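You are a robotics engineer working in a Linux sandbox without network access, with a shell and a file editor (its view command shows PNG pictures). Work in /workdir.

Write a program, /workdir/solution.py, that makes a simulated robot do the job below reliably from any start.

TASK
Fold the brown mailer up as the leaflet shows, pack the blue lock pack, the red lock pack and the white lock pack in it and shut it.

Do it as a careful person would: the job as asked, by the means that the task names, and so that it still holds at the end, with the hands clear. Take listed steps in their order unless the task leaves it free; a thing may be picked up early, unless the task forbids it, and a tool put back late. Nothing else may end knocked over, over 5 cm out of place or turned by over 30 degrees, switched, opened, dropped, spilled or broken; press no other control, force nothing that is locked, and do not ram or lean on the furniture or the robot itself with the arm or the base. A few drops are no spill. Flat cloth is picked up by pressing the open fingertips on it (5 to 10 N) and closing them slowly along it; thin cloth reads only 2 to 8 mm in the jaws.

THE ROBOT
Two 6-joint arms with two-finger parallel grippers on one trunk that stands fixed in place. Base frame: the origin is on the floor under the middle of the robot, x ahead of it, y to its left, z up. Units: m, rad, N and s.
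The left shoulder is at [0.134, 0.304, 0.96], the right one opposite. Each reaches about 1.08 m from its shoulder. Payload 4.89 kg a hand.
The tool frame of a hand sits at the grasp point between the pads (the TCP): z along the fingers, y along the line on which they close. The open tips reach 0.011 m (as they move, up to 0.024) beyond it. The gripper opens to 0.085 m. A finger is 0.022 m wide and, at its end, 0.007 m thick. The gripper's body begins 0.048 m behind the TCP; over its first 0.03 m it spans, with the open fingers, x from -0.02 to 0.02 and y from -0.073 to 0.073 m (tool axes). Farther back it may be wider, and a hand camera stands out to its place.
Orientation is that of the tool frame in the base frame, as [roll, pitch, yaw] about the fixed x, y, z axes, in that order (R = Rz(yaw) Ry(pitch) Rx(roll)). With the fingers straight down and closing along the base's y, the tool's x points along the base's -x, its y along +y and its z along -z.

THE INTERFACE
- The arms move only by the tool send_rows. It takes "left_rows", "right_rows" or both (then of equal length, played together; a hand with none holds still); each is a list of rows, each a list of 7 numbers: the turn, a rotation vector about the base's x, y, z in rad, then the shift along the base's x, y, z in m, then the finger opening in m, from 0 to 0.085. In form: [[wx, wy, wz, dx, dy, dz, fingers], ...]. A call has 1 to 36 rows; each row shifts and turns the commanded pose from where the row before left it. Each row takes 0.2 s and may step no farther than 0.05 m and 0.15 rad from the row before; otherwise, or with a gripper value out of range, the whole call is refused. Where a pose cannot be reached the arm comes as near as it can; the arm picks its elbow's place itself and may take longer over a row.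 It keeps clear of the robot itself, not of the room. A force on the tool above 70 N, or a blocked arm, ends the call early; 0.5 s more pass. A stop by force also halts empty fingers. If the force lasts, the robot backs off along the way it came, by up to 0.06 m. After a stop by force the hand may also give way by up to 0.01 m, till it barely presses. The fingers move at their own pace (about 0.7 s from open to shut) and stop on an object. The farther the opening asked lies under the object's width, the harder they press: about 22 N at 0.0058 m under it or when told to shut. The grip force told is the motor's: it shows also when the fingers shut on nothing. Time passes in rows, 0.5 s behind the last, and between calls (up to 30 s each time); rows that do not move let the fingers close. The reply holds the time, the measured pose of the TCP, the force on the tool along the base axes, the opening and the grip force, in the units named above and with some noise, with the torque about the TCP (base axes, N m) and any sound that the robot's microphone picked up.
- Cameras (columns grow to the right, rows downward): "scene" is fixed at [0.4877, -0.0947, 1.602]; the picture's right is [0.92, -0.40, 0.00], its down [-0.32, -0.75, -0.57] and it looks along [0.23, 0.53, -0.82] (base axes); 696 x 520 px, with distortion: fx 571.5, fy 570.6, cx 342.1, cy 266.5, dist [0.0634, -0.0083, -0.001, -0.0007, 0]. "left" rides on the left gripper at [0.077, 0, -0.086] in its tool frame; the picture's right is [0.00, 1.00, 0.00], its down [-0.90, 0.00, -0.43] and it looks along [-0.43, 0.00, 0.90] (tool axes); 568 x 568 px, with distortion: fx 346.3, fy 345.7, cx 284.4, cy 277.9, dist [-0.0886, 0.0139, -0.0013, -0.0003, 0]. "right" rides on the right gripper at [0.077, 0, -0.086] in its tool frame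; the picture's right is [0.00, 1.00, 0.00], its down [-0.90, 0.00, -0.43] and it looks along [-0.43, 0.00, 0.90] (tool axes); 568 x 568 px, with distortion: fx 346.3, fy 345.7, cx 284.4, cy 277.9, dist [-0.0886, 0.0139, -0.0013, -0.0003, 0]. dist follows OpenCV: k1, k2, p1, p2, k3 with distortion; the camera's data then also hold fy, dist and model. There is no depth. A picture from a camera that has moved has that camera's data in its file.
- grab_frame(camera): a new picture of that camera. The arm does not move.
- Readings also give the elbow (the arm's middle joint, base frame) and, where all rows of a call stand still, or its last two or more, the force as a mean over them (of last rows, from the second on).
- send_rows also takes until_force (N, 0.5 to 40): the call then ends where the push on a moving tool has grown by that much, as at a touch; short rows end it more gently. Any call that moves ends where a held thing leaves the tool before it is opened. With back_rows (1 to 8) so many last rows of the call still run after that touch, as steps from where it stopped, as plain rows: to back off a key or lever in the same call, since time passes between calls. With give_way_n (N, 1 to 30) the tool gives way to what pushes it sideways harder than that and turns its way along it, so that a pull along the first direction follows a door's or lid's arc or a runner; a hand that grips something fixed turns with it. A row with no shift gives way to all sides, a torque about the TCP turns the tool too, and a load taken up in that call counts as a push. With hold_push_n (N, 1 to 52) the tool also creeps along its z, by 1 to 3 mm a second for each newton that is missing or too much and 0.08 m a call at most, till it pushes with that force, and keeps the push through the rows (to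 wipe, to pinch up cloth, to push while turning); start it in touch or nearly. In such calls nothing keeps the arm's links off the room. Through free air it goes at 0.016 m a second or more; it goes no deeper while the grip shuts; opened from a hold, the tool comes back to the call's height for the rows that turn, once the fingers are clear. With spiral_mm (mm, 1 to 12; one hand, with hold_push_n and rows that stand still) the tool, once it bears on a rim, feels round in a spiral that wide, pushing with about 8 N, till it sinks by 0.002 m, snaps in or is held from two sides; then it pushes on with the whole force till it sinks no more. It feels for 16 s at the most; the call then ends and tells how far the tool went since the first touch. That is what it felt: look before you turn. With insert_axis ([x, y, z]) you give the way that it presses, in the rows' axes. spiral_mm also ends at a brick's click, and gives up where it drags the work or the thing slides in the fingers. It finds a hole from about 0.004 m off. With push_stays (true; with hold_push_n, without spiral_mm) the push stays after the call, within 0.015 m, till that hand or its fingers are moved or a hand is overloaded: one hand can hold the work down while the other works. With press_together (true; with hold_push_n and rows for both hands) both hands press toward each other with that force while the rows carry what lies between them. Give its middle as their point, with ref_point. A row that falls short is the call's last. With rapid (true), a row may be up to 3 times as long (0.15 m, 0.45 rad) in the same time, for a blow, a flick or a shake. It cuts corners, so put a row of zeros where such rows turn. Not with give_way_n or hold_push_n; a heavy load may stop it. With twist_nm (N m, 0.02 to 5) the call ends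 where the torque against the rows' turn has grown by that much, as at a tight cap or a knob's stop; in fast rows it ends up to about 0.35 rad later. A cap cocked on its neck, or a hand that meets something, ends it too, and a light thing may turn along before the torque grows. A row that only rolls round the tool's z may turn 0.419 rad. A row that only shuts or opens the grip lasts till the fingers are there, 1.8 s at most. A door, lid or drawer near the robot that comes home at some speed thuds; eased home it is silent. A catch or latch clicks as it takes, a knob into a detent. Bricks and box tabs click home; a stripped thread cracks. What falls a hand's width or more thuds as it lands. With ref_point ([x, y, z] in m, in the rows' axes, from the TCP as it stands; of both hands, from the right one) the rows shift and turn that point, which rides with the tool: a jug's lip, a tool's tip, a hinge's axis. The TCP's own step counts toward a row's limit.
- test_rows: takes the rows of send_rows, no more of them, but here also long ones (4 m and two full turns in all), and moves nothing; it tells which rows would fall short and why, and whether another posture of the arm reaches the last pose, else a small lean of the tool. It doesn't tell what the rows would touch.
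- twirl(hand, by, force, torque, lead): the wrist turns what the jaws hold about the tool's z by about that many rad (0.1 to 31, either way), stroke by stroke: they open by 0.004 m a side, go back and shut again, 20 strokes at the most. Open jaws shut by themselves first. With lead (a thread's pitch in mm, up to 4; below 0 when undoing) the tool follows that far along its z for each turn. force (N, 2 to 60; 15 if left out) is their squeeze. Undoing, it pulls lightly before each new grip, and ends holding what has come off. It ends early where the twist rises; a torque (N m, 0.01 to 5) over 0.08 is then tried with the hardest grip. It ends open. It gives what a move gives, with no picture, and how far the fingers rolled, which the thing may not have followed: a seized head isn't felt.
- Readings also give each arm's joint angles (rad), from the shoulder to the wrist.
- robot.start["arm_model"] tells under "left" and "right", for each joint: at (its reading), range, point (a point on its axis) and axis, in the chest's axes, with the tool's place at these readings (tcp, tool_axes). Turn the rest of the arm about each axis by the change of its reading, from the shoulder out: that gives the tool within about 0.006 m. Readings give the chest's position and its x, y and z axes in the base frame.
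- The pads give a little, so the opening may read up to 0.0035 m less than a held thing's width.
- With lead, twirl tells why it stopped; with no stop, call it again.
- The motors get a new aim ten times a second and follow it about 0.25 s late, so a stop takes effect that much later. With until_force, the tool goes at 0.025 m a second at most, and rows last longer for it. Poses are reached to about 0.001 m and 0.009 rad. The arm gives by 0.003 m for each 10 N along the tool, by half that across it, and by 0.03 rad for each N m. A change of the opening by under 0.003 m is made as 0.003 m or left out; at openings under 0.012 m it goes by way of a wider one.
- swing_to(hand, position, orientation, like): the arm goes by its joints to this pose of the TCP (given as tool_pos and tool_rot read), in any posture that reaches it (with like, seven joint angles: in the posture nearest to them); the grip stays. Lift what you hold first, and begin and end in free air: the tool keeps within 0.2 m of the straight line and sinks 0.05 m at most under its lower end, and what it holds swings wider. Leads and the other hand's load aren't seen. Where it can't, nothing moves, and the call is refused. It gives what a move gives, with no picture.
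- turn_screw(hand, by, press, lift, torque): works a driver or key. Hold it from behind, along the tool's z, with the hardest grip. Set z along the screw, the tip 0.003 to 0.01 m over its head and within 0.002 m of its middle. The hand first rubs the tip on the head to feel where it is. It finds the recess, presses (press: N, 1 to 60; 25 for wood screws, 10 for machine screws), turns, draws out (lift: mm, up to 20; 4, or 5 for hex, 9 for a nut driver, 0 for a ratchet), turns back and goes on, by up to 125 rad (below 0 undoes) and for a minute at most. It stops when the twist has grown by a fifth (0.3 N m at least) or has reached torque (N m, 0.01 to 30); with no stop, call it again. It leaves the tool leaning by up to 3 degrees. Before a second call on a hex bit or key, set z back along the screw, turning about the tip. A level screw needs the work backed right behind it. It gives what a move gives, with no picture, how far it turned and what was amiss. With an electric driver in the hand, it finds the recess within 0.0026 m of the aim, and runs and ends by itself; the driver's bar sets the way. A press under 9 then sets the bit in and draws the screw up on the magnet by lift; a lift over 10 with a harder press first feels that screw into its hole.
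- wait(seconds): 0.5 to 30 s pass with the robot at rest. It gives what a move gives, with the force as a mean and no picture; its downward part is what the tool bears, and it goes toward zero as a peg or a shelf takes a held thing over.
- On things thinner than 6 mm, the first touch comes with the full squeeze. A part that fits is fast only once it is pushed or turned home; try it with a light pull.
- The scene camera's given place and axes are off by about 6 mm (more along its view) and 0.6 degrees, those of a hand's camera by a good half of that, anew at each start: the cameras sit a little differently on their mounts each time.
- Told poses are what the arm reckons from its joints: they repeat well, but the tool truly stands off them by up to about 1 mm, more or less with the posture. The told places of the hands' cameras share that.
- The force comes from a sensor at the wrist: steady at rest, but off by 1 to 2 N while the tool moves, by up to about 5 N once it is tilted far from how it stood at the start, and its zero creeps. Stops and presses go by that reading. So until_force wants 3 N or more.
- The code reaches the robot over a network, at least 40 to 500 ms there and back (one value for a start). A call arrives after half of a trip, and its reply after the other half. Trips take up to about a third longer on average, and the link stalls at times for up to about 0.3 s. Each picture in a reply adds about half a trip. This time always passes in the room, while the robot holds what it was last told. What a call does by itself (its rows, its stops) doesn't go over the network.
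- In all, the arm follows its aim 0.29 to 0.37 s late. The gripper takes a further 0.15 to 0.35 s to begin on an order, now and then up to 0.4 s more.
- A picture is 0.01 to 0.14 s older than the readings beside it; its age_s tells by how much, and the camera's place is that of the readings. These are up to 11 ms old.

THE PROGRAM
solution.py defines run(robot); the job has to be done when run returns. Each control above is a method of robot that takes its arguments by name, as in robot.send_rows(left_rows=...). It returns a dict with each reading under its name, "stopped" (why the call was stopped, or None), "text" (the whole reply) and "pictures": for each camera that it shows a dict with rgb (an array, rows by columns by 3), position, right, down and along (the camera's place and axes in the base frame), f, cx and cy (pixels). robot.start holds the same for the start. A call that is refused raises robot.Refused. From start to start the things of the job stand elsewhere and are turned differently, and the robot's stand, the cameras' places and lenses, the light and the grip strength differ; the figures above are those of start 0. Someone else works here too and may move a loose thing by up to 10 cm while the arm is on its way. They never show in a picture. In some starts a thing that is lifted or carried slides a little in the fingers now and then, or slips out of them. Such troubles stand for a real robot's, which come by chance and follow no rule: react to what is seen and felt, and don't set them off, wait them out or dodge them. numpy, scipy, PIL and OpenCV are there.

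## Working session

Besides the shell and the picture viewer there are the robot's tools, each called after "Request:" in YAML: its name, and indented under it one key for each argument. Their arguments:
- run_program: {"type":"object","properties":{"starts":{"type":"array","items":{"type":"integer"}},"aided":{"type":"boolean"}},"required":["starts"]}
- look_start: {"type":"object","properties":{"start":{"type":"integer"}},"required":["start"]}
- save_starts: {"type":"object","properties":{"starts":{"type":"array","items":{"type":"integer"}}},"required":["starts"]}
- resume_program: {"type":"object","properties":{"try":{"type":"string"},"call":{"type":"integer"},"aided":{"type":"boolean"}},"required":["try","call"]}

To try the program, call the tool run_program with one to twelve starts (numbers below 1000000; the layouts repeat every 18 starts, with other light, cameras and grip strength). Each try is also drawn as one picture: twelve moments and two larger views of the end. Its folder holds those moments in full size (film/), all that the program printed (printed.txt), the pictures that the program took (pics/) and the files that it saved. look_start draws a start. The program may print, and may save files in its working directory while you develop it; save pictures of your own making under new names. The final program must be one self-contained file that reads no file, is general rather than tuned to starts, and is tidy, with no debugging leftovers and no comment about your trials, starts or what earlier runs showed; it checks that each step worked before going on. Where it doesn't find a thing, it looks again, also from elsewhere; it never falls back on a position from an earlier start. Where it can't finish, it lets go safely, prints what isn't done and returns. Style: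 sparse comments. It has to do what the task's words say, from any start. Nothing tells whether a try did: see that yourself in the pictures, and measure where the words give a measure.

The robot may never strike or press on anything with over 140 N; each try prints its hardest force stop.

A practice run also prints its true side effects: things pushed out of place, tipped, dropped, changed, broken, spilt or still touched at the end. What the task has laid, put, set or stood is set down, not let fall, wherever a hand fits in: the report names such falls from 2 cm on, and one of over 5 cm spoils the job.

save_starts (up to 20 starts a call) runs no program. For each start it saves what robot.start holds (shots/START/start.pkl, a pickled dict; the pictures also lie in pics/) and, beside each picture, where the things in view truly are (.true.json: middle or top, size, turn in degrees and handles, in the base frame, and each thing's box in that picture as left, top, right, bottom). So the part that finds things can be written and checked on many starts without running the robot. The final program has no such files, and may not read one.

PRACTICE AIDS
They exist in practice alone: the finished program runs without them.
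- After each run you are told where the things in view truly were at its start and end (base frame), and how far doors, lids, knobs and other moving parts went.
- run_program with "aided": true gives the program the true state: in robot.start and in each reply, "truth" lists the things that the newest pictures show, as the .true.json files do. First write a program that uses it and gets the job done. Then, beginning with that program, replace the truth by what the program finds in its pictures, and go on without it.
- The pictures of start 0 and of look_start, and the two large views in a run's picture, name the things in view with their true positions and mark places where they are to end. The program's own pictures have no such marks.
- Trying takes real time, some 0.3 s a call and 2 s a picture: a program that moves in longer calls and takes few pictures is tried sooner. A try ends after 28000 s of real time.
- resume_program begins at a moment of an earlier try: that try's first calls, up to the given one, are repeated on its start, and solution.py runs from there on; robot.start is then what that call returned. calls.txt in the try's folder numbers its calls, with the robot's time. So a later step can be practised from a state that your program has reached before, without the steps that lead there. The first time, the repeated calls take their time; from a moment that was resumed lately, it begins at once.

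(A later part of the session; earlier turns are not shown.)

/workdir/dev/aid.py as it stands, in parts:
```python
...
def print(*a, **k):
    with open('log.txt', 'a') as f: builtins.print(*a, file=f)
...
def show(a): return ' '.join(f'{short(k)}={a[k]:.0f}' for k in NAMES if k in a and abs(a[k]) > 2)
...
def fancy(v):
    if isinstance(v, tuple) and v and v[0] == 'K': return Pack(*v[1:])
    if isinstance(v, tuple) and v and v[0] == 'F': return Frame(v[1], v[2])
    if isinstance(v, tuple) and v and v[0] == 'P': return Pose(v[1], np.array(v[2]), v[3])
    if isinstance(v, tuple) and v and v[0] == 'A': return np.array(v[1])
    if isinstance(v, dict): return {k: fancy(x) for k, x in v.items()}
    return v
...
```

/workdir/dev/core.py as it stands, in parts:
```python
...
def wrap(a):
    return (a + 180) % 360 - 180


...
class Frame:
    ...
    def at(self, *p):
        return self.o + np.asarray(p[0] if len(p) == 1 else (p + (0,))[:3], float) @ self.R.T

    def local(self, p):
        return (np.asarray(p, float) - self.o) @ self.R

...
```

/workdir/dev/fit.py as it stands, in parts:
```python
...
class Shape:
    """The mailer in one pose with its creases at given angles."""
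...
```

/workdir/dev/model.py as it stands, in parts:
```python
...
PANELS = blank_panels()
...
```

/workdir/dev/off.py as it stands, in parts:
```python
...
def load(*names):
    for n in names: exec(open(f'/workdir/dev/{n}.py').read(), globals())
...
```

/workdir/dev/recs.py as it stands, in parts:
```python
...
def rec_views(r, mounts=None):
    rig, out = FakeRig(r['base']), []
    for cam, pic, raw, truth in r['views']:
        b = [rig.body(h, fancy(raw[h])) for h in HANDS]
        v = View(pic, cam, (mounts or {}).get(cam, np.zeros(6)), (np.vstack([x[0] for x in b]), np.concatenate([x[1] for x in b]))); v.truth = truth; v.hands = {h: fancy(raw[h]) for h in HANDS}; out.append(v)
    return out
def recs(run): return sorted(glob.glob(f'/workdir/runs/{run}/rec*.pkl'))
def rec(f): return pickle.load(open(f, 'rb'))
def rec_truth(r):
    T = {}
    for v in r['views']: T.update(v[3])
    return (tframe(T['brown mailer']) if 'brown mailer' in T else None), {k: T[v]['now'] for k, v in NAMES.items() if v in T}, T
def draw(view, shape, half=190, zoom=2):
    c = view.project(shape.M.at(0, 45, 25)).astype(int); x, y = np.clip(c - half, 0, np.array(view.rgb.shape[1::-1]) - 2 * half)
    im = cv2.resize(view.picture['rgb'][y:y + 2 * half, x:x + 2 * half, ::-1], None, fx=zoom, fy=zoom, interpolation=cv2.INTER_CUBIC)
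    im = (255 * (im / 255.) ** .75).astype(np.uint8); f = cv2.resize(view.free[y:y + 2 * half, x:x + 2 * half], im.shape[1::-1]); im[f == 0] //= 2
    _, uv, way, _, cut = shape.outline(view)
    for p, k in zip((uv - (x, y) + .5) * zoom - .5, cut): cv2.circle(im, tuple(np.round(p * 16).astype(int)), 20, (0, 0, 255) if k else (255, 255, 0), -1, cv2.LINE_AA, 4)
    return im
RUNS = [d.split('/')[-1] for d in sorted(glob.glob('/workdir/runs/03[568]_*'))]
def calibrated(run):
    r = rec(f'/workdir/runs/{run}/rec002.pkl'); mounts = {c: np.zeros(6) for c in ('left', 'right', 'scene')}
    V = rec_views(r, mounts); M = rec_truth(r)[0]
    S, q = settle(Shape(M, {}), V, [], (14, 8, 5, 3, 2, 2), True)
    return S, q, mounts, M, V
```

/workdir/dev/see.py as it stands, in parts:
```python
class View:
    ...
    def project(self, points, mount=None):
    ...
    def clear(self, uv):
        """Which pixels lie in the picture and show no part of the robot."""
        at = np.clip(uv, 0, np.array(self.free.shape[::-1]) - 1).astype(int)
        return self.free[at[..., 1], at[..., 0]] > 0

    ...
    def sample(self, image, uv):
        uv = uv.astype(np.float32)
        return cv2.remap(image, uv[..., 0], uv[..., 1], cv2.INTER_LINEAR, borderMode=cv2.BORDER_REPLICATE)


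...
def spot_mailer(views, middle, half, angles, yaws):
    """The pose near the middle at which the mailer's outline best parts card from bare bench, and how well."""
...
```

```bash
cd /workdir/dev; sed -n 301,580p job.py; cat off.py mont.py mk.sh res.sh rep.py
```

```text
            rig.go(h, *[side_pose(M, s, a, y) for a in arc(start - 5, 88)], step=12, rest=2)
            rig.go(h, side_fork(M, s, 45, 40, 126, 44), step=7, rest=3)
        # The upper finger must bear on the inner wall before the other hand lets go.
        low = np.interp(curl, [45, 100], [33, 13])
        rig.go(h, side_fork(M, s, 45, 40, 105, (42 + low) / 2 + 4), side_fork(M, s, 45, 40, 91, low), step=6, rest=2)
        self.expect({('outer', s): 90, ('top', s): 50, ('inner', s): max(10, curl - 40)})
        self.lift(OTHER[h])
        self.park(OTHER[h])
        rig.go(h, *[side_fork(M, s, a, 40, 90.5, np.interp(a, [0, 45], [33, low])) for a in arc(45, 0, 5)], rest=2)
        # Sliding down as it closes, the inner finger draws the tab into its slot.
        for gap, x, z in ((34, 90.5, 26), (26, 90, 21), (19, 90, 17), (13, 90, 15), (7, 88.5, 15), (7, 88.5, 3)):
            rig.go(h, side_fork(M, s, 0, gap, x, z), step=1.5, rest=3)
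        self.expect({('top', s): 76, ('inner', s): 103, ('front ear', s): 89, ('back ear', s): 89})
        rig.go(h, side_fork(M, s, 0, 36, 103, 14), rest=4)
        rig.go(h, rig.aim[h].back(70))
        self.lock_side(s, 24)

    def lock_side(self, s, force):
        """Presses a rolled side down till its tab clicks into the base."""
        h = HAND[s]
        self.park(OTHER[h])
        self.press(h, wall_top(self.M, s), force)
        self.lift(h, 50)
        if self.rig.clicks:
            self.locked.add(s)
            self.expect({('top', s): 92, ('inner', s): 87, 'front': 87, 'back': 87})

    def fold_wing(self, s, top):
        """Starts the fold with the wing between the fingers, since a plain push would swing the lid instead."""
        rig, h = self.rig, HAND[s]
        self.bring_onto_bench(lid_reach)
        start = self.angles.get(('wing', s), 0)
        yaw = np.clip(start, 32, 62) if start < 70 else 32

        def fork(angle, *rest):
            return wing_fork(self.M, s, self.angles['back'], self.angles['lid'] + 8 * min(0, cos(angle)), angle, *rest)

        ready = fork(yaw, yaw, 52, 14, 31 if start < 20 else 24) if start < 70 else fork(start, yaw, 30, 27, 10)
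        self.approach(h, ready, 70, (base_hold(self.M, -s, 27), 24))
        if start < 70:
            rig.go(h, *[fork(yaw, yaw, gap, 14, clear) for gap, clear in ((36, 20), (20, 9), (7, 2))], step=4, rest=2)
            rig.go(h, *[fork(a, a, 7, 14, 2) for a in arc(yaw, 62, 6)], fork(62, 62, 7, 25), step=5)
            rig.go(h, *[fork(62, 62, gap, 25) for gap in (15, 23, 30)], step=2, rest=2)
            start = yaw = 62
        rig.go(h, *[fork(a, np.interp(a, [62, 100], [yaw, 32]), 30) for a in arc(start, top, 7)], step=10, rest=3)
        rig.wait(5)
        rig.go(h, *[fork(a, 32, 30) for a in arc(top, 85, 20)], fork(80, 32, 30, 29, 6), step=12)
        self.expect({('wing', s): 95})
        rig.go(h, rig.aim[h].back(70))
        self.lift(OTHER[h])

    def fold_tuck(self, top):
        """Bends the tuck flap, and with it leans the lid back out of the way of the packs."""
        rig, s = self.rig, self.near
        self.bring_onto_bench(lid_reach)
        h, start = HAND[s], self.angles.get('tuck', 0)

        def grip(angle, gap=7):
            return tuck_grip(self.M, s, self.angles['back'], np.interp(angle, [max(start, 55), top], [self.angles['lid'], -50]), angle, gap)

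        self.approach(h, grip(start, 40), 60, (base_hold(self.M, -s, 27), 24))
        rig.go(h, grip(start), rest=4)
        rig.go(h, *[grip(a) for a in arc(start, top)], rest=2)
        rig.wait(5)
        rig.go(h, *[grip(a) for a in arc(top, 62)])
        rig.go(h, rig.aim[h].opened(25), rest=3)
        self.expect({'tuck': 58, 'lid': -28})
        rig.go(h, rig.aim[h].back(60))
        self.lift(OTHER[h])

    def shut(self):
        """Swings the lid over with the tuck flap pinched inwards, so that the flap goes in behind the front wall."""
        rig, s = self.rig, self.near
        self.bring_onto_bench(shut_reach)
        M, h, start = self.M, HAND[s], self.angles['back'] + self.angles['lid'] - 100
        self.park(h)
        self.press(OTHER[h], rim_hold(M, -s), 30)
        self.approach(h, lid_fork(M, s, start, 0, 72, 62 - start), 55)
        rig.go(h, *[lid_fork(M, s, a, 0, 72, np.interp(a, [start, 45], [62 - start, 26])) for a in arc(start, 45)], rest=2)
        rig.go(h, *[lid_fork(M, s, 45, 0, gap, 26) for gap in arc(72, 46, 4.5)], rest=2)
        rig.go(h, *[lid_fork(M, s, 45, a) for a in np.repeat([58, 75, 88, 98, 110], 2)])
        for pinch in (122, 129):
            rig.go(h, *[lid_fork(M, s, a, pinch) for a in (45, 45, 50, 54)], step=8, rest=3)
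            if not rig.move(h, *[lid_fork(M, s, a, pinch) for a in arc(54, 72, 3)], until_force=7):
                break
            rig.go(h, lid_fork(M, s, 45, pinch), step=8)
        else:
            raise Trouble('the tuck flap does not go in')
        gap, slant = rig.aim[h].gap, 90 - 72 + tool_angles(rig.aim[h].R)[2]
        rig.go(h, *[lid_fork(M, s, np.interp(a, [0, slant], [84, 72]), pinch, gap, a) for a in arc(slant, 0, 6)], rest=2)
        rig.go(h, M.pose(vec(0, -20, 55), tool(outward(s)), gap), step=4, rest=3)
        zero = rig.force(h)[2]
        for z in (50, 47, 44, 42):
            rig.go(h, M.pose(vec(0, -20, z), tool(outward(s)), gap), step=3, rest=3)
            if rig.force(h)[2] - zero > 7:
                break
        rig.wait(4)
        self.expect({'lid': 91, 'tuck': 89, 'back': 91})
        self.lift(h)
        self.park(h)
        self.lift(OTHER[h])

    # Packs

    def grips(self, P, places, in_box=False, card=None, room=3):
        """Ways to take the pack at P and to set it down at one of the places, the easiest first."""
        rig, found = self.rig, []
        card = surface(self.M, self.angles) if card is None else card
        card = card[card[:, 2] > rig.bench + 12]
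        styles = [(False, 12), (False, 22)] if in_box else itertools.product((False, True), (12, 22, 32, 42))
        for (crosswise, lean), h, flip, place in itertools.product(styles, HANDS, (0, 180), places):
            take, put = pack_grip(P.sub(0, 0, flip), lean, 52, crosswise), pack_grip(place, lean, 52, crosswise)
            ease = min(rig.ease(h, take.back(80), take, take.moved(35 * UP)), rig.ease(h, put, put.moved(75 * UP)))
            if ease > 0.03 + room / 200:
                poses = [take, take.back(40), take.back(80).opened(OPEN), take.moved(30 * UP)] + ([] if in_box else [put, put.moved(45 * UP).back(50)])
                free = min(pose.room(card) for pose in poses)
                deep = max(0, self.B.local(take.back(80).spheres()[0])[:, 1].max() - 330)
                if free > room:
                    found.append((min(ease, 0.4) - lean / 100 - deep / 200 + min(free, 25) / 100 - crosswise, h, flip, lean, crosswise, place))
        return sorted(found, key=lambda g: -g[0])

    def handy(self, P, room):
        """Whether a pack there can go straight into the finished tray."""
        return bool(self.grips(P, [self.G], True, surface(self.G, OPEN_TRAY), room))

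    def move_aside(self, colour, avoid):
        """Sets a pack on the nearest bare place that is clear of the points to avoid and in easy reach."""
        spots, others = self.spots, [P.o for c, P in self.packs.items() if c != colour]
        spots = spots[(cdist(spots[:, :2], avoid[:, :2]).min(1) > 68) & (cdist(spots, others).min(1) > 95) & (self.B.local(spots)[:, 1] < 310)]
        for spot in spots[np.argsort(np.linalg.norm(spots - self.packs[colour].o, axis=1))][::4]:
            places = [place for place in (Frame(spot, self.B.yaw + a) for a in (0, 45, -45, 90, -90)) if self.handy(place, 22)]
            if self.grips(self.packs[colour], places):
                return self.set_down(*self.take(colour, places, False))
        raise Trouble(f'there is no room for the {colour} pack')

    def take(self, colour, places, in_box):
        """Looks at a pack from close by, grips it and lifts it a little."""
        rig = self.rig
        for _ in range(4):
            P = self.packs[colour]
            found = self.grips(P, places, in_box)
            if not found:
                raise Trouble(f'the {colour} pack is out of reach')
            _, h, flip, lean, crosswise, place = found[0]
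            self.park(OTHER[h])
            rig.travel(h, pack_grip(P.sub(0, 0, flip), lean, OPEN, crosswise).back(80))
            self.check_pack(colour, self.snap(h))
            Q = self.packs[colour]
            if norm(Q.o - P.o) < 15 and abs(sin(Q.yaw - P.yaw)) < 0.25:
                break
        else:
            raise Trouble(f'the {colour} pack does not stay where it is')
        width = PACK_LENGTH if crosswise else Q.width
        take = pack_grip(Q.sub(0, 0, flip + 180 * (cos(Q.yaw - P.yaw) < 0)), lean, min(OPEN, width + 20), crosswise, Q.height - 8)
        rig.go(h, take.back(40))
        rig.go(h, take, step=10, until_force=6)
        rig.go(h, take.opened(width - 6), rest=5)
        if abs(rig.gap(h) - width) > 4:
            raise Trouble(f'the {colour} pack is not in the fingers')
        self.packs[colour] = Pack(place.o, place.yaw, Q.width)
        self.expect({})
        rig.keep_off = rig.keep_off[np.linalg.norm(rig.keep_off - place.at(0, 0, Q.height), axis=1) > 21]
        rig.carrying = h
        rig.go(h, rig.aim[h].moved(30 * UP), step=15)
        return h, pack_grip(place, lean, width - 6, crosswise, Q.height - 8)

    def set_down(self, h, put, slide=None):
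        rig = self.rig
        if slide is None:
            rig.travel(h, put.moved(30 * UP))
        rig.move(h, put.moved(20 * UP), put.moved(-5 * UP), step=8, until_force=4)
        high = rig.measured(h, put.gap).tip[2] - put.tip[2]
        print('put', round(high, 1), round(rig.gap(h), 1))
        if high > 15:
            raise Trouble('the pack does not go down to its place')
        if slide is not None:
            rig.go(h, put.moved(slide + max(1.5, high) * UP), step=3, rest=2)
        rig.carrying = None
        rig.move(h, rig.aim[h].opened(rig.gap(h) + 4.5), rest=4)
        rig.go(h, rig.aim[h].moved(25 * UP), rig.aim[h].moved(45 * UP).back(50), step=15)
        self.expect({})

    def swept(self):
        """Points of the bench that the mailer or a low hand has yet to pass over."""
        sides = [] if len(self.locked) == 2 else [-1, 1]
        stops = [self.M] + [self.S] * (self.angles.get('front', 0) < 45) + [self.F[s] for s in sides] + [self.G]
        frames = [F for a, b in zip(stops, stops[1:]) for F in a.towards(b, 25, 40 * (b is self.S))]
        low = surface(Frame(vec(0, 0, 0), 0), self.angles)[::3]
        hands = [self.F[s].at(s * x, y) for s in sides for x in range(0, 226, 25) for y in (20, 65)]
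        return np.vstack([F.at(low[low[:, 2] < 45]) for F in frames] + hands)

    def in_the_way(self, colour):
        """Whether a pack should be moved now: it lies in the mailer's way, or the raised lid would cut it off."""
        P = self.packs[colour]
        if self.angles.get('tuck', 0) > 30 or colour in self.packed:
            return False
        outline = P.at([(x, y, 0) for x in (-17, 17) for y in (-33, 0, 33)])
        flat = self.angles.get('back', 0) < 30
        return cdist(outline[:, :2], self.swept()[:, :2]).min() < (20 if flat else 8) or flat and not self.handy(P, 12)

    def pack(self, colour):
        """Lifts a pack in over a side wall. The second one nudges the first outwards, to make room for the third."""
        rig, M = self.rig, self.M
        x, slide = ((-39, 0), (11, -13.5), (43, 0))[len(self.packed)]
        place = Frame(M.at(x, 4, BOARD), M.yaw)
        if not self.grips(self.packs[colour], [place], True):
            self.move_aside(colour, surface(M, self.angles))
        side = np.sign(M.local(self.packs[colour].o)[0])
        h, put = self.take(colour, [place], True)
        gate = put.moved(M.R @ vec(side * 150 - x, -14, 0))
        rig.travel(h, gate.moved(27 * UP))
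        put = put.moved(-self.slide_in_fingers(colour, h) * M.R[:, 1])
        rig.go(h, gate.moved(56 * UP), put.moved(56 * UP - 14 * M.R[:, 1]), put.moved(54 * UP), step=25, rest=1)
        self.slide_in_fingers(colour, h)
        self.set_down(h, put, slide * M.R[:, 0])
        self.packed.append(colour)

    # The job

    def steps(self):
        """The leaflet's steps: a name, a test that is given some slack once the step has passed, and the k-th attempt."""
        def past(least, *creases):
            return lambda slack: all(self.angles.get(crease, 0) > least - slack for crease in creases)

        def unless_tried(name, times, done):
            return name, lambda slack: done(slack) or self.tries[name] >= times

        for c in COLOURS:
            yield f'move the {c} pack out of the way', lambda _, c=c: not self.in_the_way(c), lambda _, c=c: self.move_aside(c, self.swept())
        for w, wall in ((1, 'back'), (-1, 'front')):
            yield f'raise the {wall} wall', past(79, wall), lambda k, w=w: self.fold_wall(w, 158 + 2 * k)
        for s in (-1, 1):
            yield f'turn the {HAND[s]} ears in', past(EAR_IN, ('front ear', s), ('back ear', s)), lambda k, s=s: self.fold_ears(s, 162 + 3 * k)
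        yield *unless_tried('square the back wall', 2, past(78, 'back')), lambda _: self.square_back(1)
        for s in (1, -1):
            yield f'roll the {HAND[s]} side over', lambda _, s=s: self.rolled(s), lambda _, s=s: self.roll_side(s)
            yield *unless_tried(f'lock the {HAND[s]} side', 2, lambda _, s=s: s in self.locked), lambda k, s=s: self.lock_side(s, 34 + 12 * k)
        yield 'fold the first wing', past(89, ('wing', -self.near)), lambda k: self.fold_wing(-self.near, 163 + 3 * k)
        yield 'fold the tuck flap', past(42, 'tuck'), lambda k: self.fold_tuck(115 + 4 * k)
        yield 'fold the second wing', past(89, ('wing', self.near)), lambda k: self.fold_wing(self.near, 163 + 3 * k)
        for c in COLOURS:
            yield f'pack the {c} lock pack', lambda _, c=c: c in self.packed, lambda _, c=c: self.pack(c)
        yield 'shut the lid', past(86, 'lid'), lambda _: self.shut()

    def rolled(self, s):
        return self.angles.get(('outer', s), 0) > 78 and sum(self.angles.get((part, s), 0) for part in ('outer', 'top', 'inner')) > 255

    def work(self):
        """Takes the first step that a look shows not to be done, till none is left."""
        steps, passed = list(self.steps()), set()
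        while True:
            for name, done, act in steps:
                if not done(18 * (name in passed)):
                    break
                passed.add(name)
            else:
                return
            passed.discard(name)
            if self.tries[name] == 5:
                raise Trouble(f'could not {name}')
            try:
                act(self.tries[name])
            except Trouble as trouble:
                print(f'{name}: {trouble}')
                self.withdraw()
            self.tries[name] += 1
            self.look()


BENCH_GUESS, EAR_IN, COLOURS = 740.0, 80, ('blue', 'red', 'white')
# offline helpers
import pickle, json, glob, time, sys
def load(*names):
    for n in names: exec(open(f'/workdir/dev/{n}.py').read(), globals())
load('core', 'model', 'see', 'fit')
def start(k): return pickle.load(open(f'/workdir/shots/{k}/start.pkl', 'rb'))
def truth0(k):
    T = {}
    for c in ('scene', 'left', 'right'):
        d = json.load(open(f'/workdir/shots/{k}/pics/000_{c}.true.json')); d = d.get('things', d) if isinstance(d, dict) else d
        T.update({t['name']: t for t in d})
    return T
def tframe(t): return Frame(vec(1000 * t['centre'][0], 1000 * t['centre'][1], 740), t['yaw'])
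class Start:
    def __init__(self, k): self.start = start(k)
def screens(rig):
    b = [rig.body(h, rig.aim[h]) for h in HANDS]
    return np.vstack([x[0] for x in b]), np.concatenate([x[1] for x in b])
import sys,cv2,numpy as np
out,cols,w=sys.argv[1],int(sys.argv[2]),int(sys.argv[3]); ims=[]
for f in sys.argv[4:]:
    im=cv2.imread(f)
    if 'left' in f.split('/')[-1] or 'right' in f.split('/')[-1]: pass
    im=cv2.resize(im,(w,int(im.shape[0]*w/im.shape[1])),interpolation=cv2.INTER_AREA); cv2.putText(im,f.split('/')[-1][:-4],(4,16),0,.5,(0,0,255),1); ims.append(im)
h=max(i.shape[0] for i in ims); ims=[np.vstack([i,np.zeros((h-i.shape[0],w,3),np.uint8)]) for i in ims]
ims+=[np.zeros_like(ims[0])]*(-len(ims)%cols)
cv2.imwrite(out,np.vstack([np.hstack(ims[i:i+cols]) for i in range(0,len(ims),cols)]))
#!/bin/bash
cd /workdir/dev; cat "$@" > /workdir/solution.py; python3 -m py_compile /workdir/solution.py
#!/bin/bash
# res.sh RUN CALL snippet.py [more files before the harness]
cd /workdir/dev; f=$(ls ../runs/$1*/state$(printf %04d $2).pkl); sn=$3; shift 3
python3 - $f > /tmp/state.py <<'P'
import sys,base64,zlib
print('import zlib\nSTATE = pickle.loads(zlib.decompress(base64.b64decode(%r)))' % base64.b64encode(zlib.compress(open(sys.argv[1],'rb').read())))
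P
./mk.sh core.py model.py see.py fit.py poses.py job.py "$@" aid.py /tmp/state.py $sn
# replays job steps kinematically from a saved state, printing each travel's clearance
exec(open('/workdir/dev/dry.py').read().split("if __name__")[0]); load('aid')
def replay(run, k, call):
    r = Fake(k % 18); job = r.job = Dry(r); d = pickle.load(open(f'/workdir/runs/{run}_start{k}/state{call:04d}.pkl', 'rb'))
    Logged.restore(job, d)
    for h in HANDS:
        a = job.rig.aim[h]; r.s[h + '_tool_pos'] = a.tcp / 1000; r.s[h + '_tool_rot'] = Rotation.from_matrix(a.R).as_euler('xyz'); r.s[h + '_finger_gap'] = a.gap / 1000
    rig = job.rig; move = rig.move; rig.last = r.s
    def m(h, *poses, **o):
        if o.get('swing') == 8.5:
            def cl(p):
                c, rr = rig.body(h, p); return (cdist(c, rig.keep_off) - rr[:, None]).min()
            print(h, 'travel', len(poses), 'need', round(rig.clearance(h, rig.aim[h])), round(rig.clearance(h, poses[-1])), 'ease', round(rig.ease(h, *poses), 2))
            for p in poses: print('    ', np.round(job.M.local(p.tip)), np.round(tool_angles(job.M.R.T @ p.R)), round(cl(p)), round(rig.clearance(h, p)), round(rig.ease(h, p), 2))
        return move(h, *poses, **o)
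    rig.move = m
    return job
```

```bash
cd /workdir/dev; cat vis0.py; cat > v1.py <<'E'
exec(open('/workdir/dev/recs.py').read())
for run in RUNS:
    r = rec(f'/workdir/runs/{run}/rec001.pkl'); V = rec_views(r); M = rec_truth(r)[0]; v = V[0]
    t=time.time()
    mid = v.eye + v.told[2] * (740 - v.eye[2]) / v.told[2][2]
    s, F = spot_mailer(V, mid, 450, {}, range(0, 360, 10))
    print(run, round(s, 2), np.round(M.local(F.o)) if M else None, round(wrap(F.yaw - M.yaw)) if M else None, np.round(mid), np.round(F.o-mid), round(time.time()-t, 2))
E
python3 v1.py; ls ../runs | tr '\n' ' '
```

```text
import numpy as np, cv2, pickle, json
def project(pic, P):
    d = np.asarray(P, float) - pic['position']
    z = d @ pic['along']; z = np.where(z > 1e-3, z, 1e-3)
    x = d @ pic['right'] / z; y = d @ pic['down'] / z
    k1, k2, p1, p2, k3 = pic['dist']; r2 = x * x + y * y
    k = 1 + r2 * (k1 + r2 * (k2 + r2 * k3))
    return np.stack([pic['f'] * (x * k + 2 * p1 * x * y + p2 * (r2 + 2 * x * x)) + pic['cx'],
                     pic['fy'] * (y * k + p1 * (r2 + 2 * y * y) + 2 * p2 * x * y) + pic['cy']], -1)
def loadpic(base):
    p = json.load(open(base + '.json'))
    for k in ('position','right','down','along','dist'): p[k] = np.array(p[k])
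    p['rgb'] = cv2.imread(base + '.png')[..., ::-1].copy(); return p
def ortho(pic, c, yaw, xr, yr, res, z):
    X, Y = np.meshgrid(np.arange(xr[0], xr[1], res), np.arange(yr[1], yr[0], -res))
    P = np.stack([c[0] + np.cos(yaw) * X - np.sin(yaw) * Y, c[1] + np.sin(yaw) * X + np.cos(yaw) * Y, np.full_like(X, z)], -1)
    uv = project(pic, P).astype(np.float32)
    return cv2.remap(pic['rgb'], uv[..., 0], uv[..., 1], cv2.INTER_CUBIC)
035_start1 0.71 [5. 5. 0.] 5 [ 679. -339.  740.] [180.  88.   0.] 0.16
035_start11 0.69 [-9. -3.  0.] -5 [ 673. -439.  740.] [ 72. 204.   0.] 0.21
035_start4 0.83 [6. 4. 0.] 1 [870. 293. 740.] [-128.   72.    0.] 0.17
035_start6 0.88 [13.  5.  0.] 2 [ 750. -502.  740.] [-32. 132.   0.] 0.17
036_start20 0.87 [-4. -5.  0.] -1 [797. 163. 740.] [-84. 164.   0.] 0.11
036_start21 0.72 [-2. 15.  0.] 6 [751. 227. 740.] [-52. 152.   0.] 0.14
036_start22 0.82 [14.  2.  0.] 1 [843. 273. 740.] [-104.  100.    0.] 0.11
036_start25 0.89 [-6. -3.  0.] -2 [832. 235. 740.] [-124.  164.    0.] 0.12
036_start28 0.79 [-8. -5.  0.] 1 [745. 153. 740.] [-84. 192.   0.] 0.11
036_start29 0.71 [-4.  6.  0.] -5 [ 673. -440.  740.] [ 80. 200.   0.] 0.11
036_start30 0.77 [  3. -13.   0.] -4 [803. 221. 740.] [24. 96.  0.] 0.14
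036_start31 0.88 [2. 2. 0.] -2 [ 817. -417.  740.] [ 24. 148.   0.] 0.1
036_start32 0.75 [-1.  7.  0.] -5 [ 659. -316.  740.] [136. 108.   0.] 0.1
036_start34 0.93 [-16. -16.   0.] 0 [ 794. -246.  740.] [-100. -104.    0.] 0.1
038_start38 0.91 [-0. -3.  0.] -1 [823. 203. 740.] [-108.  120.    0.] 0.11
038_start39 0.73 [-25.   7.   0.] -4 [702. 331. 740.] [-4. 72.  0.] 0.11
038_start40 0.83 [-15.   2.   0.] 1 [813. 282. 740.] [-56.  68.   0.] 0.11
038_start41 0.81 [-14.   5.  -0.] -3 [818. 260. 740.] [-96. 144.   0.] 0.11
038_start43 0.88 [-14.   5.   0.] -2 [863. 174. 740.] [-144.  228.    0.] 0.16
038_start47 0.73 [ -1. -10.   0.] -5 [ 661. -410.  740.] [ 76. 168.   0.] 0.13
038_start50 0.76 [-4. -5.  0.] -5 [ 687. -394.  740.] [100. 196.   0.] 0.12
038_start52 0.92 [-4.  4.  0.] 0 [ 730. -243.  740.] [ -12. -108.    0.] 0.12
002_start0 003_start0 004_start0 005_start0 006_start0 007_start0 008_start0 009_start0 010_start0 011_start0 012_start0 013_start0 014_start0 015_start0 016_start0 017_start0 018_start0 019_start0 020_start0 021_start0 022_start0 023_start0 024_start0 025_start0 026_start0 027_start0 028_start0 029_start0 030_start0 031_start0 032_start0 033_start0 034_start0 035_start1 035_start11 035_start4 035_start6 036_start20 036_start21 036_start22 036_start25 036_start28 036_start29 036_start30 036_start31 036_start32 036_start34 037_start29 038_start38 038_start39 038_start40 038_start41 038_start43 038_start47 038_start50 038_start52 039_start43 040_start43 041_start43 042_start39 043_start39 044_start39 045_start39 046_start39 
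```

```bash
cd /workdir/dev; cat > v2.py <<'E'
exec(open('/workdir/dev/recs.py').read())
MO = pickle.load(open('mounts.pkl','rb'))
run = sys.argv[1]; ims=[]
for f in recs(run):
    r = rec(f); M, a, T = rec_truth(r)
    print(f[-7:-4], r['kind'], r['label'], len(r['views']), show(a) if r['kind']=='follow' else '')
for i in sys.argv[2:]:
    r = rec(f'/workdir/runs/{run}/rec{int(i):03d}.pkl'); M, a, T = rec_truth(r); V = rec_views(r, MO[run][0])
    st = fancy(r['state']['angles'])
    S = Shape(M, {**st, **a})
    ims += [draw(v, S, 200, 1.2) for v in V[:2]]
if ims:
    ims += [0*ims[0]]*(-len(ims)%4)
    cv2.imwrite('m0.png', np.vstack([np.hstack(ims[i:i+4]) for i in range(0,len(ims),4)]))
E
python3 v2.py 038_start38
```

```text
001 first  1 
002 calibrate  8 
003 packs  10 
004 pack move_aside white 1 
005 follow move_aside white 3 
006 confirm drag 2 
007 follow drag 3 
008 confirm drag 2 
009 follow drag 3 
010 confirm drag 2 
011 follow drag 3 
012 confirm drag 2 
013 follow fold_wall 1 158 4 ba=90 li=-21 Lbe=-34 Rbe=-34
014 confirm fold_wall -1 158 2 
015 follow fold_wall -1 158 4 ba=45 li=-20 Lbe=-11 Rbe=-5
016 confirm drag 2 
017 follow drag 3 ba=56 li=-20 Lbe=-16
018 confirm drag 2 
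019 follow drag 3 ba=56 li=-20 Lbe=-16
020 confirm drag 2 
021 follow fold_wall -1 160 4 fr=94 ba=56 li=-20 Lfe=-38 Lbe=-16 Rbe=-10
022 follow carry 3 fr=94 li=-20 Lfe=-38 Lbe=-12 Rfe=-38 Rbe=-13
023 confirm carry 2 
024 follow fold_ears -1 162 3 fr=88 li=-20 Lfe=92 Lbe=100 Rfe=-38 Rbe=-13
025 confirm fold_ears 1 162 2 
026 follow fold_ears 1 162 3 fr=87 li=-20 Lfe=92 Lbe=100 Rfe=95 Rbe=96
027 confirm roll_side 1 2 
028 follow roll_side 1 3 
```

```bash
cd /workdir/dev; python3 v2.py 038_start40 | grep follow
```

```text
005 follow drag 3 
007 follow drag 3 
009 follow drag 3 
011 follow fold_wall 1 158 4 ba=91 li=-22 Lbe=-36 Rbe=-36
013 follow fold_wall -1 158 4 fr=93 ba=82 li=-23 Lfe=-35 Lbe=-36 Rbe=-36
014 follow carry 3 fr=92 ba=82 li=-23 Lfe=-35 Lbe=-36 Rfe=-35 Rbe=-36
016 follow fold_ears -1 162 3 fr=86 ba=83 li=-23 Lfe=93 Lbe=95 Rfe=-35 Rbe=-36
018 follow fold_ears 1 162 3 fr=85 ba=84 li=-23 Lfe=93 Lbe=95 Rfe=95 Rbe=94
020 follow roll_side 1 3 li=-23 Lfe=92 Lbe=95 Rfe=89 Rbe=89 Ro=90 Rt=74 Ri=104
022 follow lock_side 1 24 3 li=-23 Lfe=92 Lbe=95 Rfe=89 Rbe=89 Ro=89 Rt=94 Ri=85
024 follow roll_side -1 4 ba=89 li=-22 Lfe=89 Lbe=89 Lo=90 Lt=77 Li=102 Rbe=89 Ro=89 Rt=94 Ri=85
026 follow lock_side -1 24 4 ba=89 li=-22 Lfe=89 Lbe=89 Lo=89 Lt=95 Li=84 Rbe=89 Ro=89 Rt=94 Ri=85
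027 follow carry 4 ba=89 li=-22 Lbe=89 Lo=89 Lt=95 Li=84 Rfe=89 Rbe=89 Ro=89 Rt=94 Ri=85
029 follow fold_wing 1 163 4 ba=89 li=-24 Lfe=89 Lbe=89 Lo=89 Lt=95 Li=84 Rfe=89 Rw=93 Ro=89 Rt=94 Ri=85
031 follow fold_tuck 115 4 ba=89 li=-23 tu=50 Lbe=89 Lo=89 Lt=95 Li=84 Rfe=89 Rw=93 Ro=89 Rt=94 Ri=85
033 follow fold_wing -1 163 4 ba=89 li=-24 tu=50 Lw=100 Lo=89 Lt=95 Li=84 Rfe=89 Rw=93 Ro=89 Rt=94 Ri=85
035 follow pack blue 4 ba=89 li=-24 tu=50 Lw=100 Lo=89 Lt=95 Li=84 Rfe=89 Rw=93 Ro=89 Rt=94 Ri=85
039 follow pack blue 4 ba=89 li=-24 tu=50 Lw=100 Lo=89 Lt=94 Li=85 Rfe=89 Rw=93 Ro=89 Rt=94 Ri=85
043 follow pack red 4 ba=89 li=-24 tu=50 Lw=100 Lo=89 Lt=94 Li=85 Rfe=89 Rw=93 Ro=89 Rt=94 Ri=85
045 follow pack white 4 ba=89 li=-24 tu=50 Lw=100 Lo=89 Lt=94 Li=85 Rfe=89 Rw=93 Ro=89 Rt=94 Ri=85
049 follow pack white 4 ba=89 li=-24 tu=50 Lw=100 Lo=89 Lt=94 Li=85 Rfe=89 Rw=93 Ro=89 Rt=94 Ri=85
051 follow shut 4 fr=90 ba=90 li=12 tu=93 Lw=99 Lo=89 Lt=94 Li=85 Rfe=89 Rw=93 Ro=89 Rt=94 Ri=85
052 follow carry 4 ba=89 li=11 tu=93 Lfe=89 Lw=99 Lo=89 Lt=94 Li=85 Rfe=89 Rw=93 Ro=89 Rt=94 Ri=85
054 follow shut 4 fr=89 ba=91 li=68 tu=102 Lfe=89 Lw=99 Lo=89 Lt=94 Li=85 Rfe=89 Rw=93 Ro=89 Rt=94 Ri=85
056 follow shut 4 fr=89 ba=91 li=69 tu=102 Lw=99 Lo=89 Lt=94 Li=85 Rfe=89 Rw=93 Ro=89 Rt=94 Ri=85
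058 follow shut 4 fr=89 ba=91 li=69 tu=102 Lfe=89 Lw=99 Lo=89 Lt=94 Li=85 Rfe=90 Rw=93 Ro=89 Rt=94 Ri=85
```

```bash
cd /workdir/dev; python3 v2.py 038_start40 11 14 18 26 33 49 >/dev/null
```

```text
(no output)
```

View /workdir/dev/m0.png

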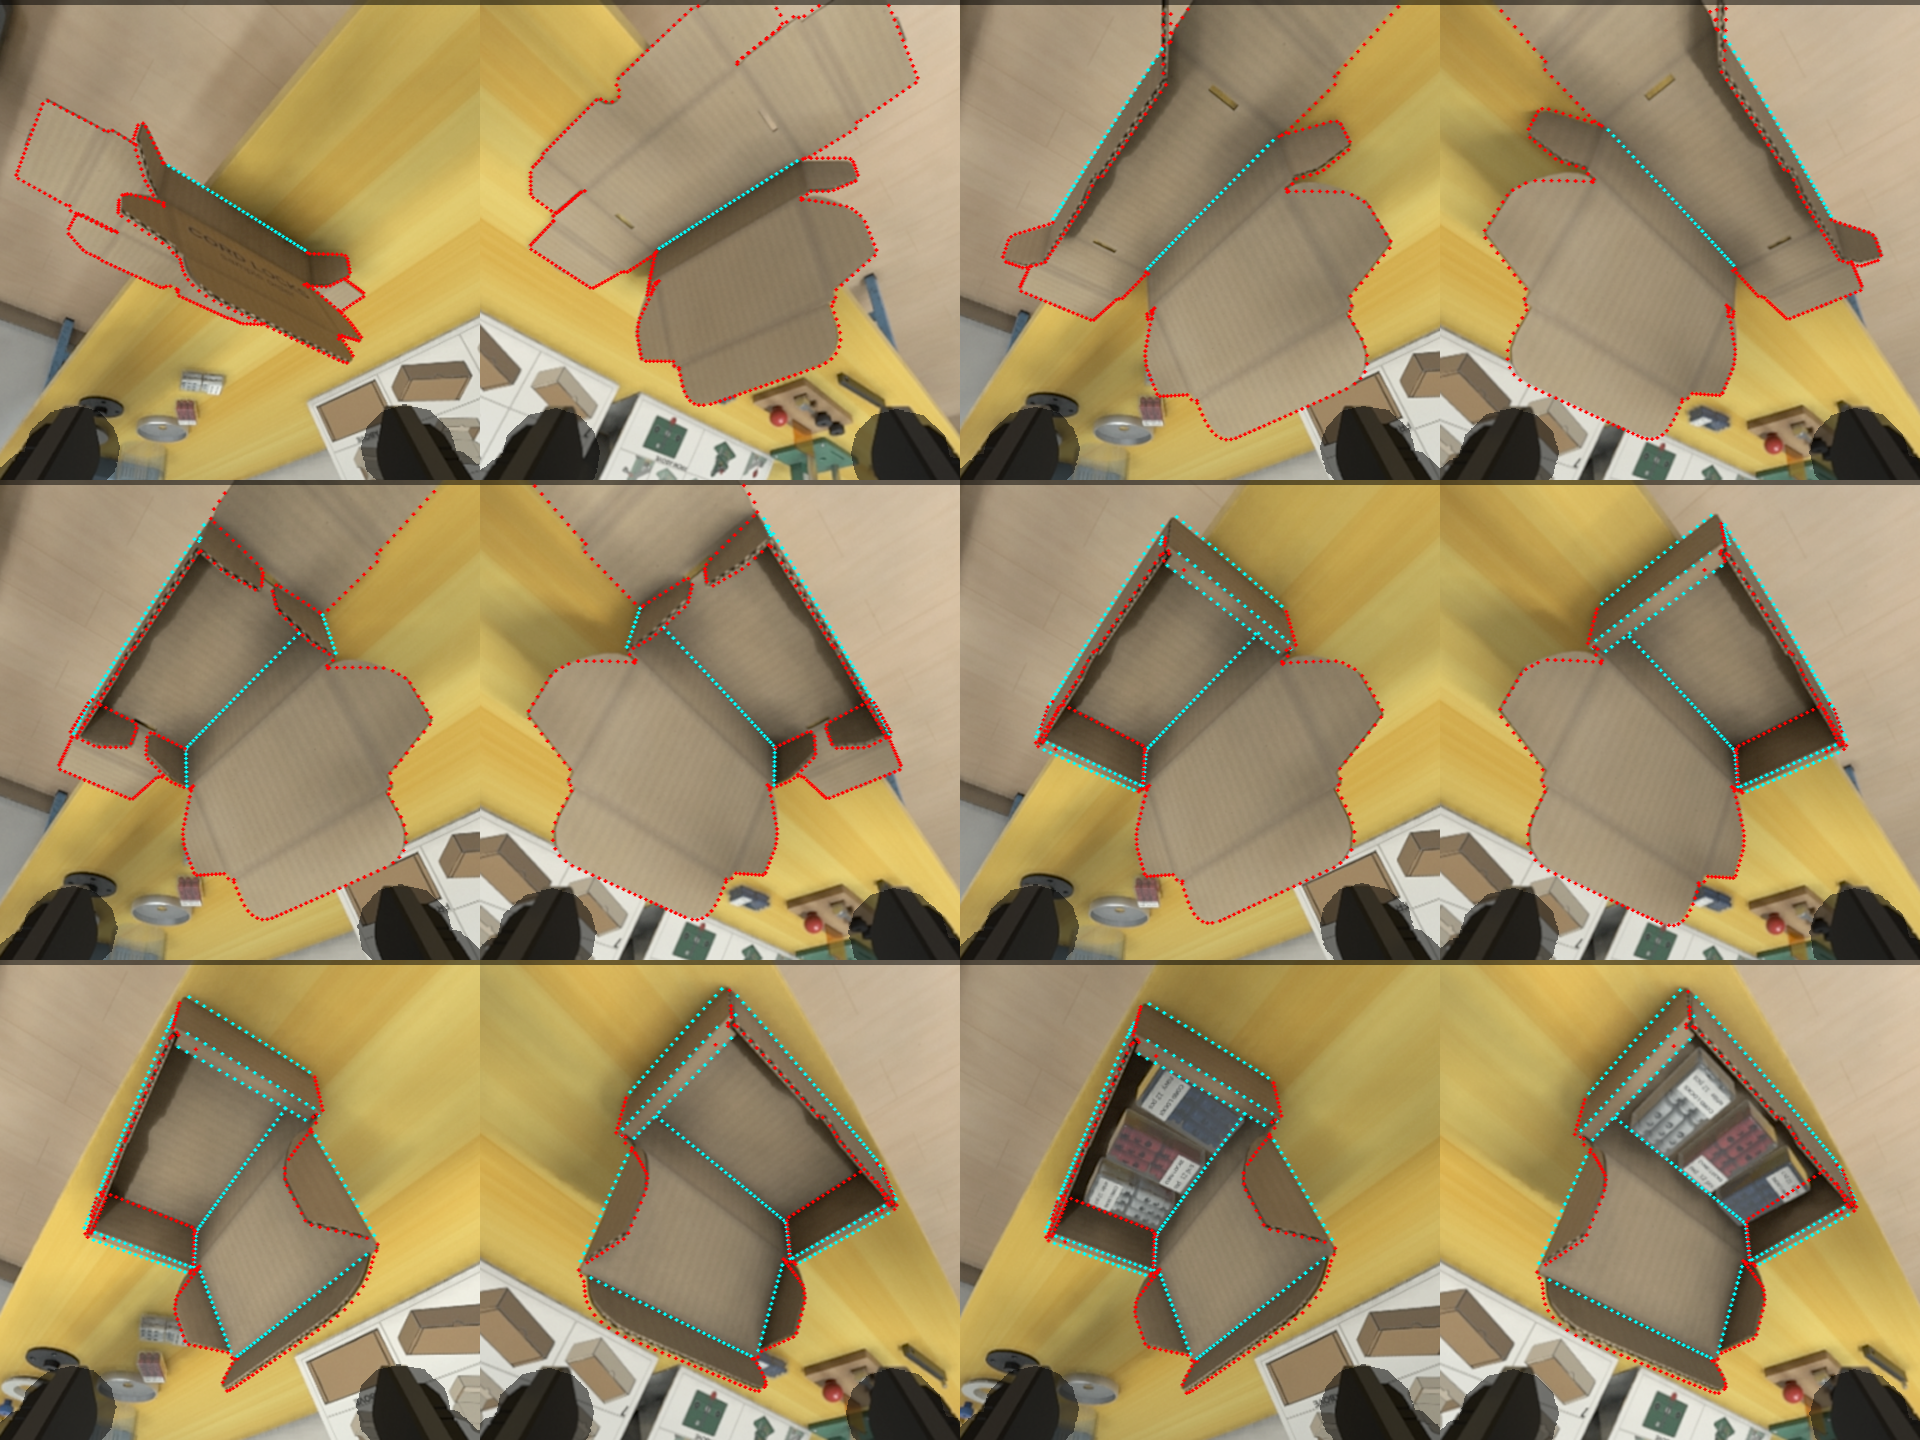

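```bash
cd /workdir/dev; cat > v3.py <<'E'
exec(open('/workdir/dev/recs.py').read())
acc=0;n=0
xs,ys=np.meshgrid(np.arange(60,200,.125),np.arange(230,30,-.125))
for run in RUNS[::2]:
    S,q,mo,M,V=calibrated(run)
    for v in V:
        for s in (-1,1):
            P=S.M.at(np.stack([s*xs,ys,0*xs+2],-1)); uv=v.project(P); ok=v.clear(uv)
            acc=acc+v.sample(v.rgb,uv)*ok[...,None]; n=n+ok
im=(acc/np.maximum(n,1)[...,None])[...,::-1].astype(np.uint8).copy()
im=np.clip((im.astype(float)-110)*2+128,0,255).astype(np.uint8)
def px(x,y): return int((x-60)*8),int((230-y)*8)
for x in range(60,200,10): cv2.line(im,px(x,230),px(x,30),(255,255,255),1); cv2.putText(im,str(x),px(x,227),0,.5,(0,0,0))
for y in range(30,230,10): cv2.line(im,px(60,y),px(200,y),(255,255,255),1); cv2.putText(im,str(y),px(60,y),0,.5,(0,0,0))
for k,p in PANELS.items(): cv2.polylines(im,[np.array([px(*q) for q in p[3]])],True,(0,0,255),1)
cv2.imwrite('m0.png',im)
E
python3 v3.py
```

```text
(no output)
```

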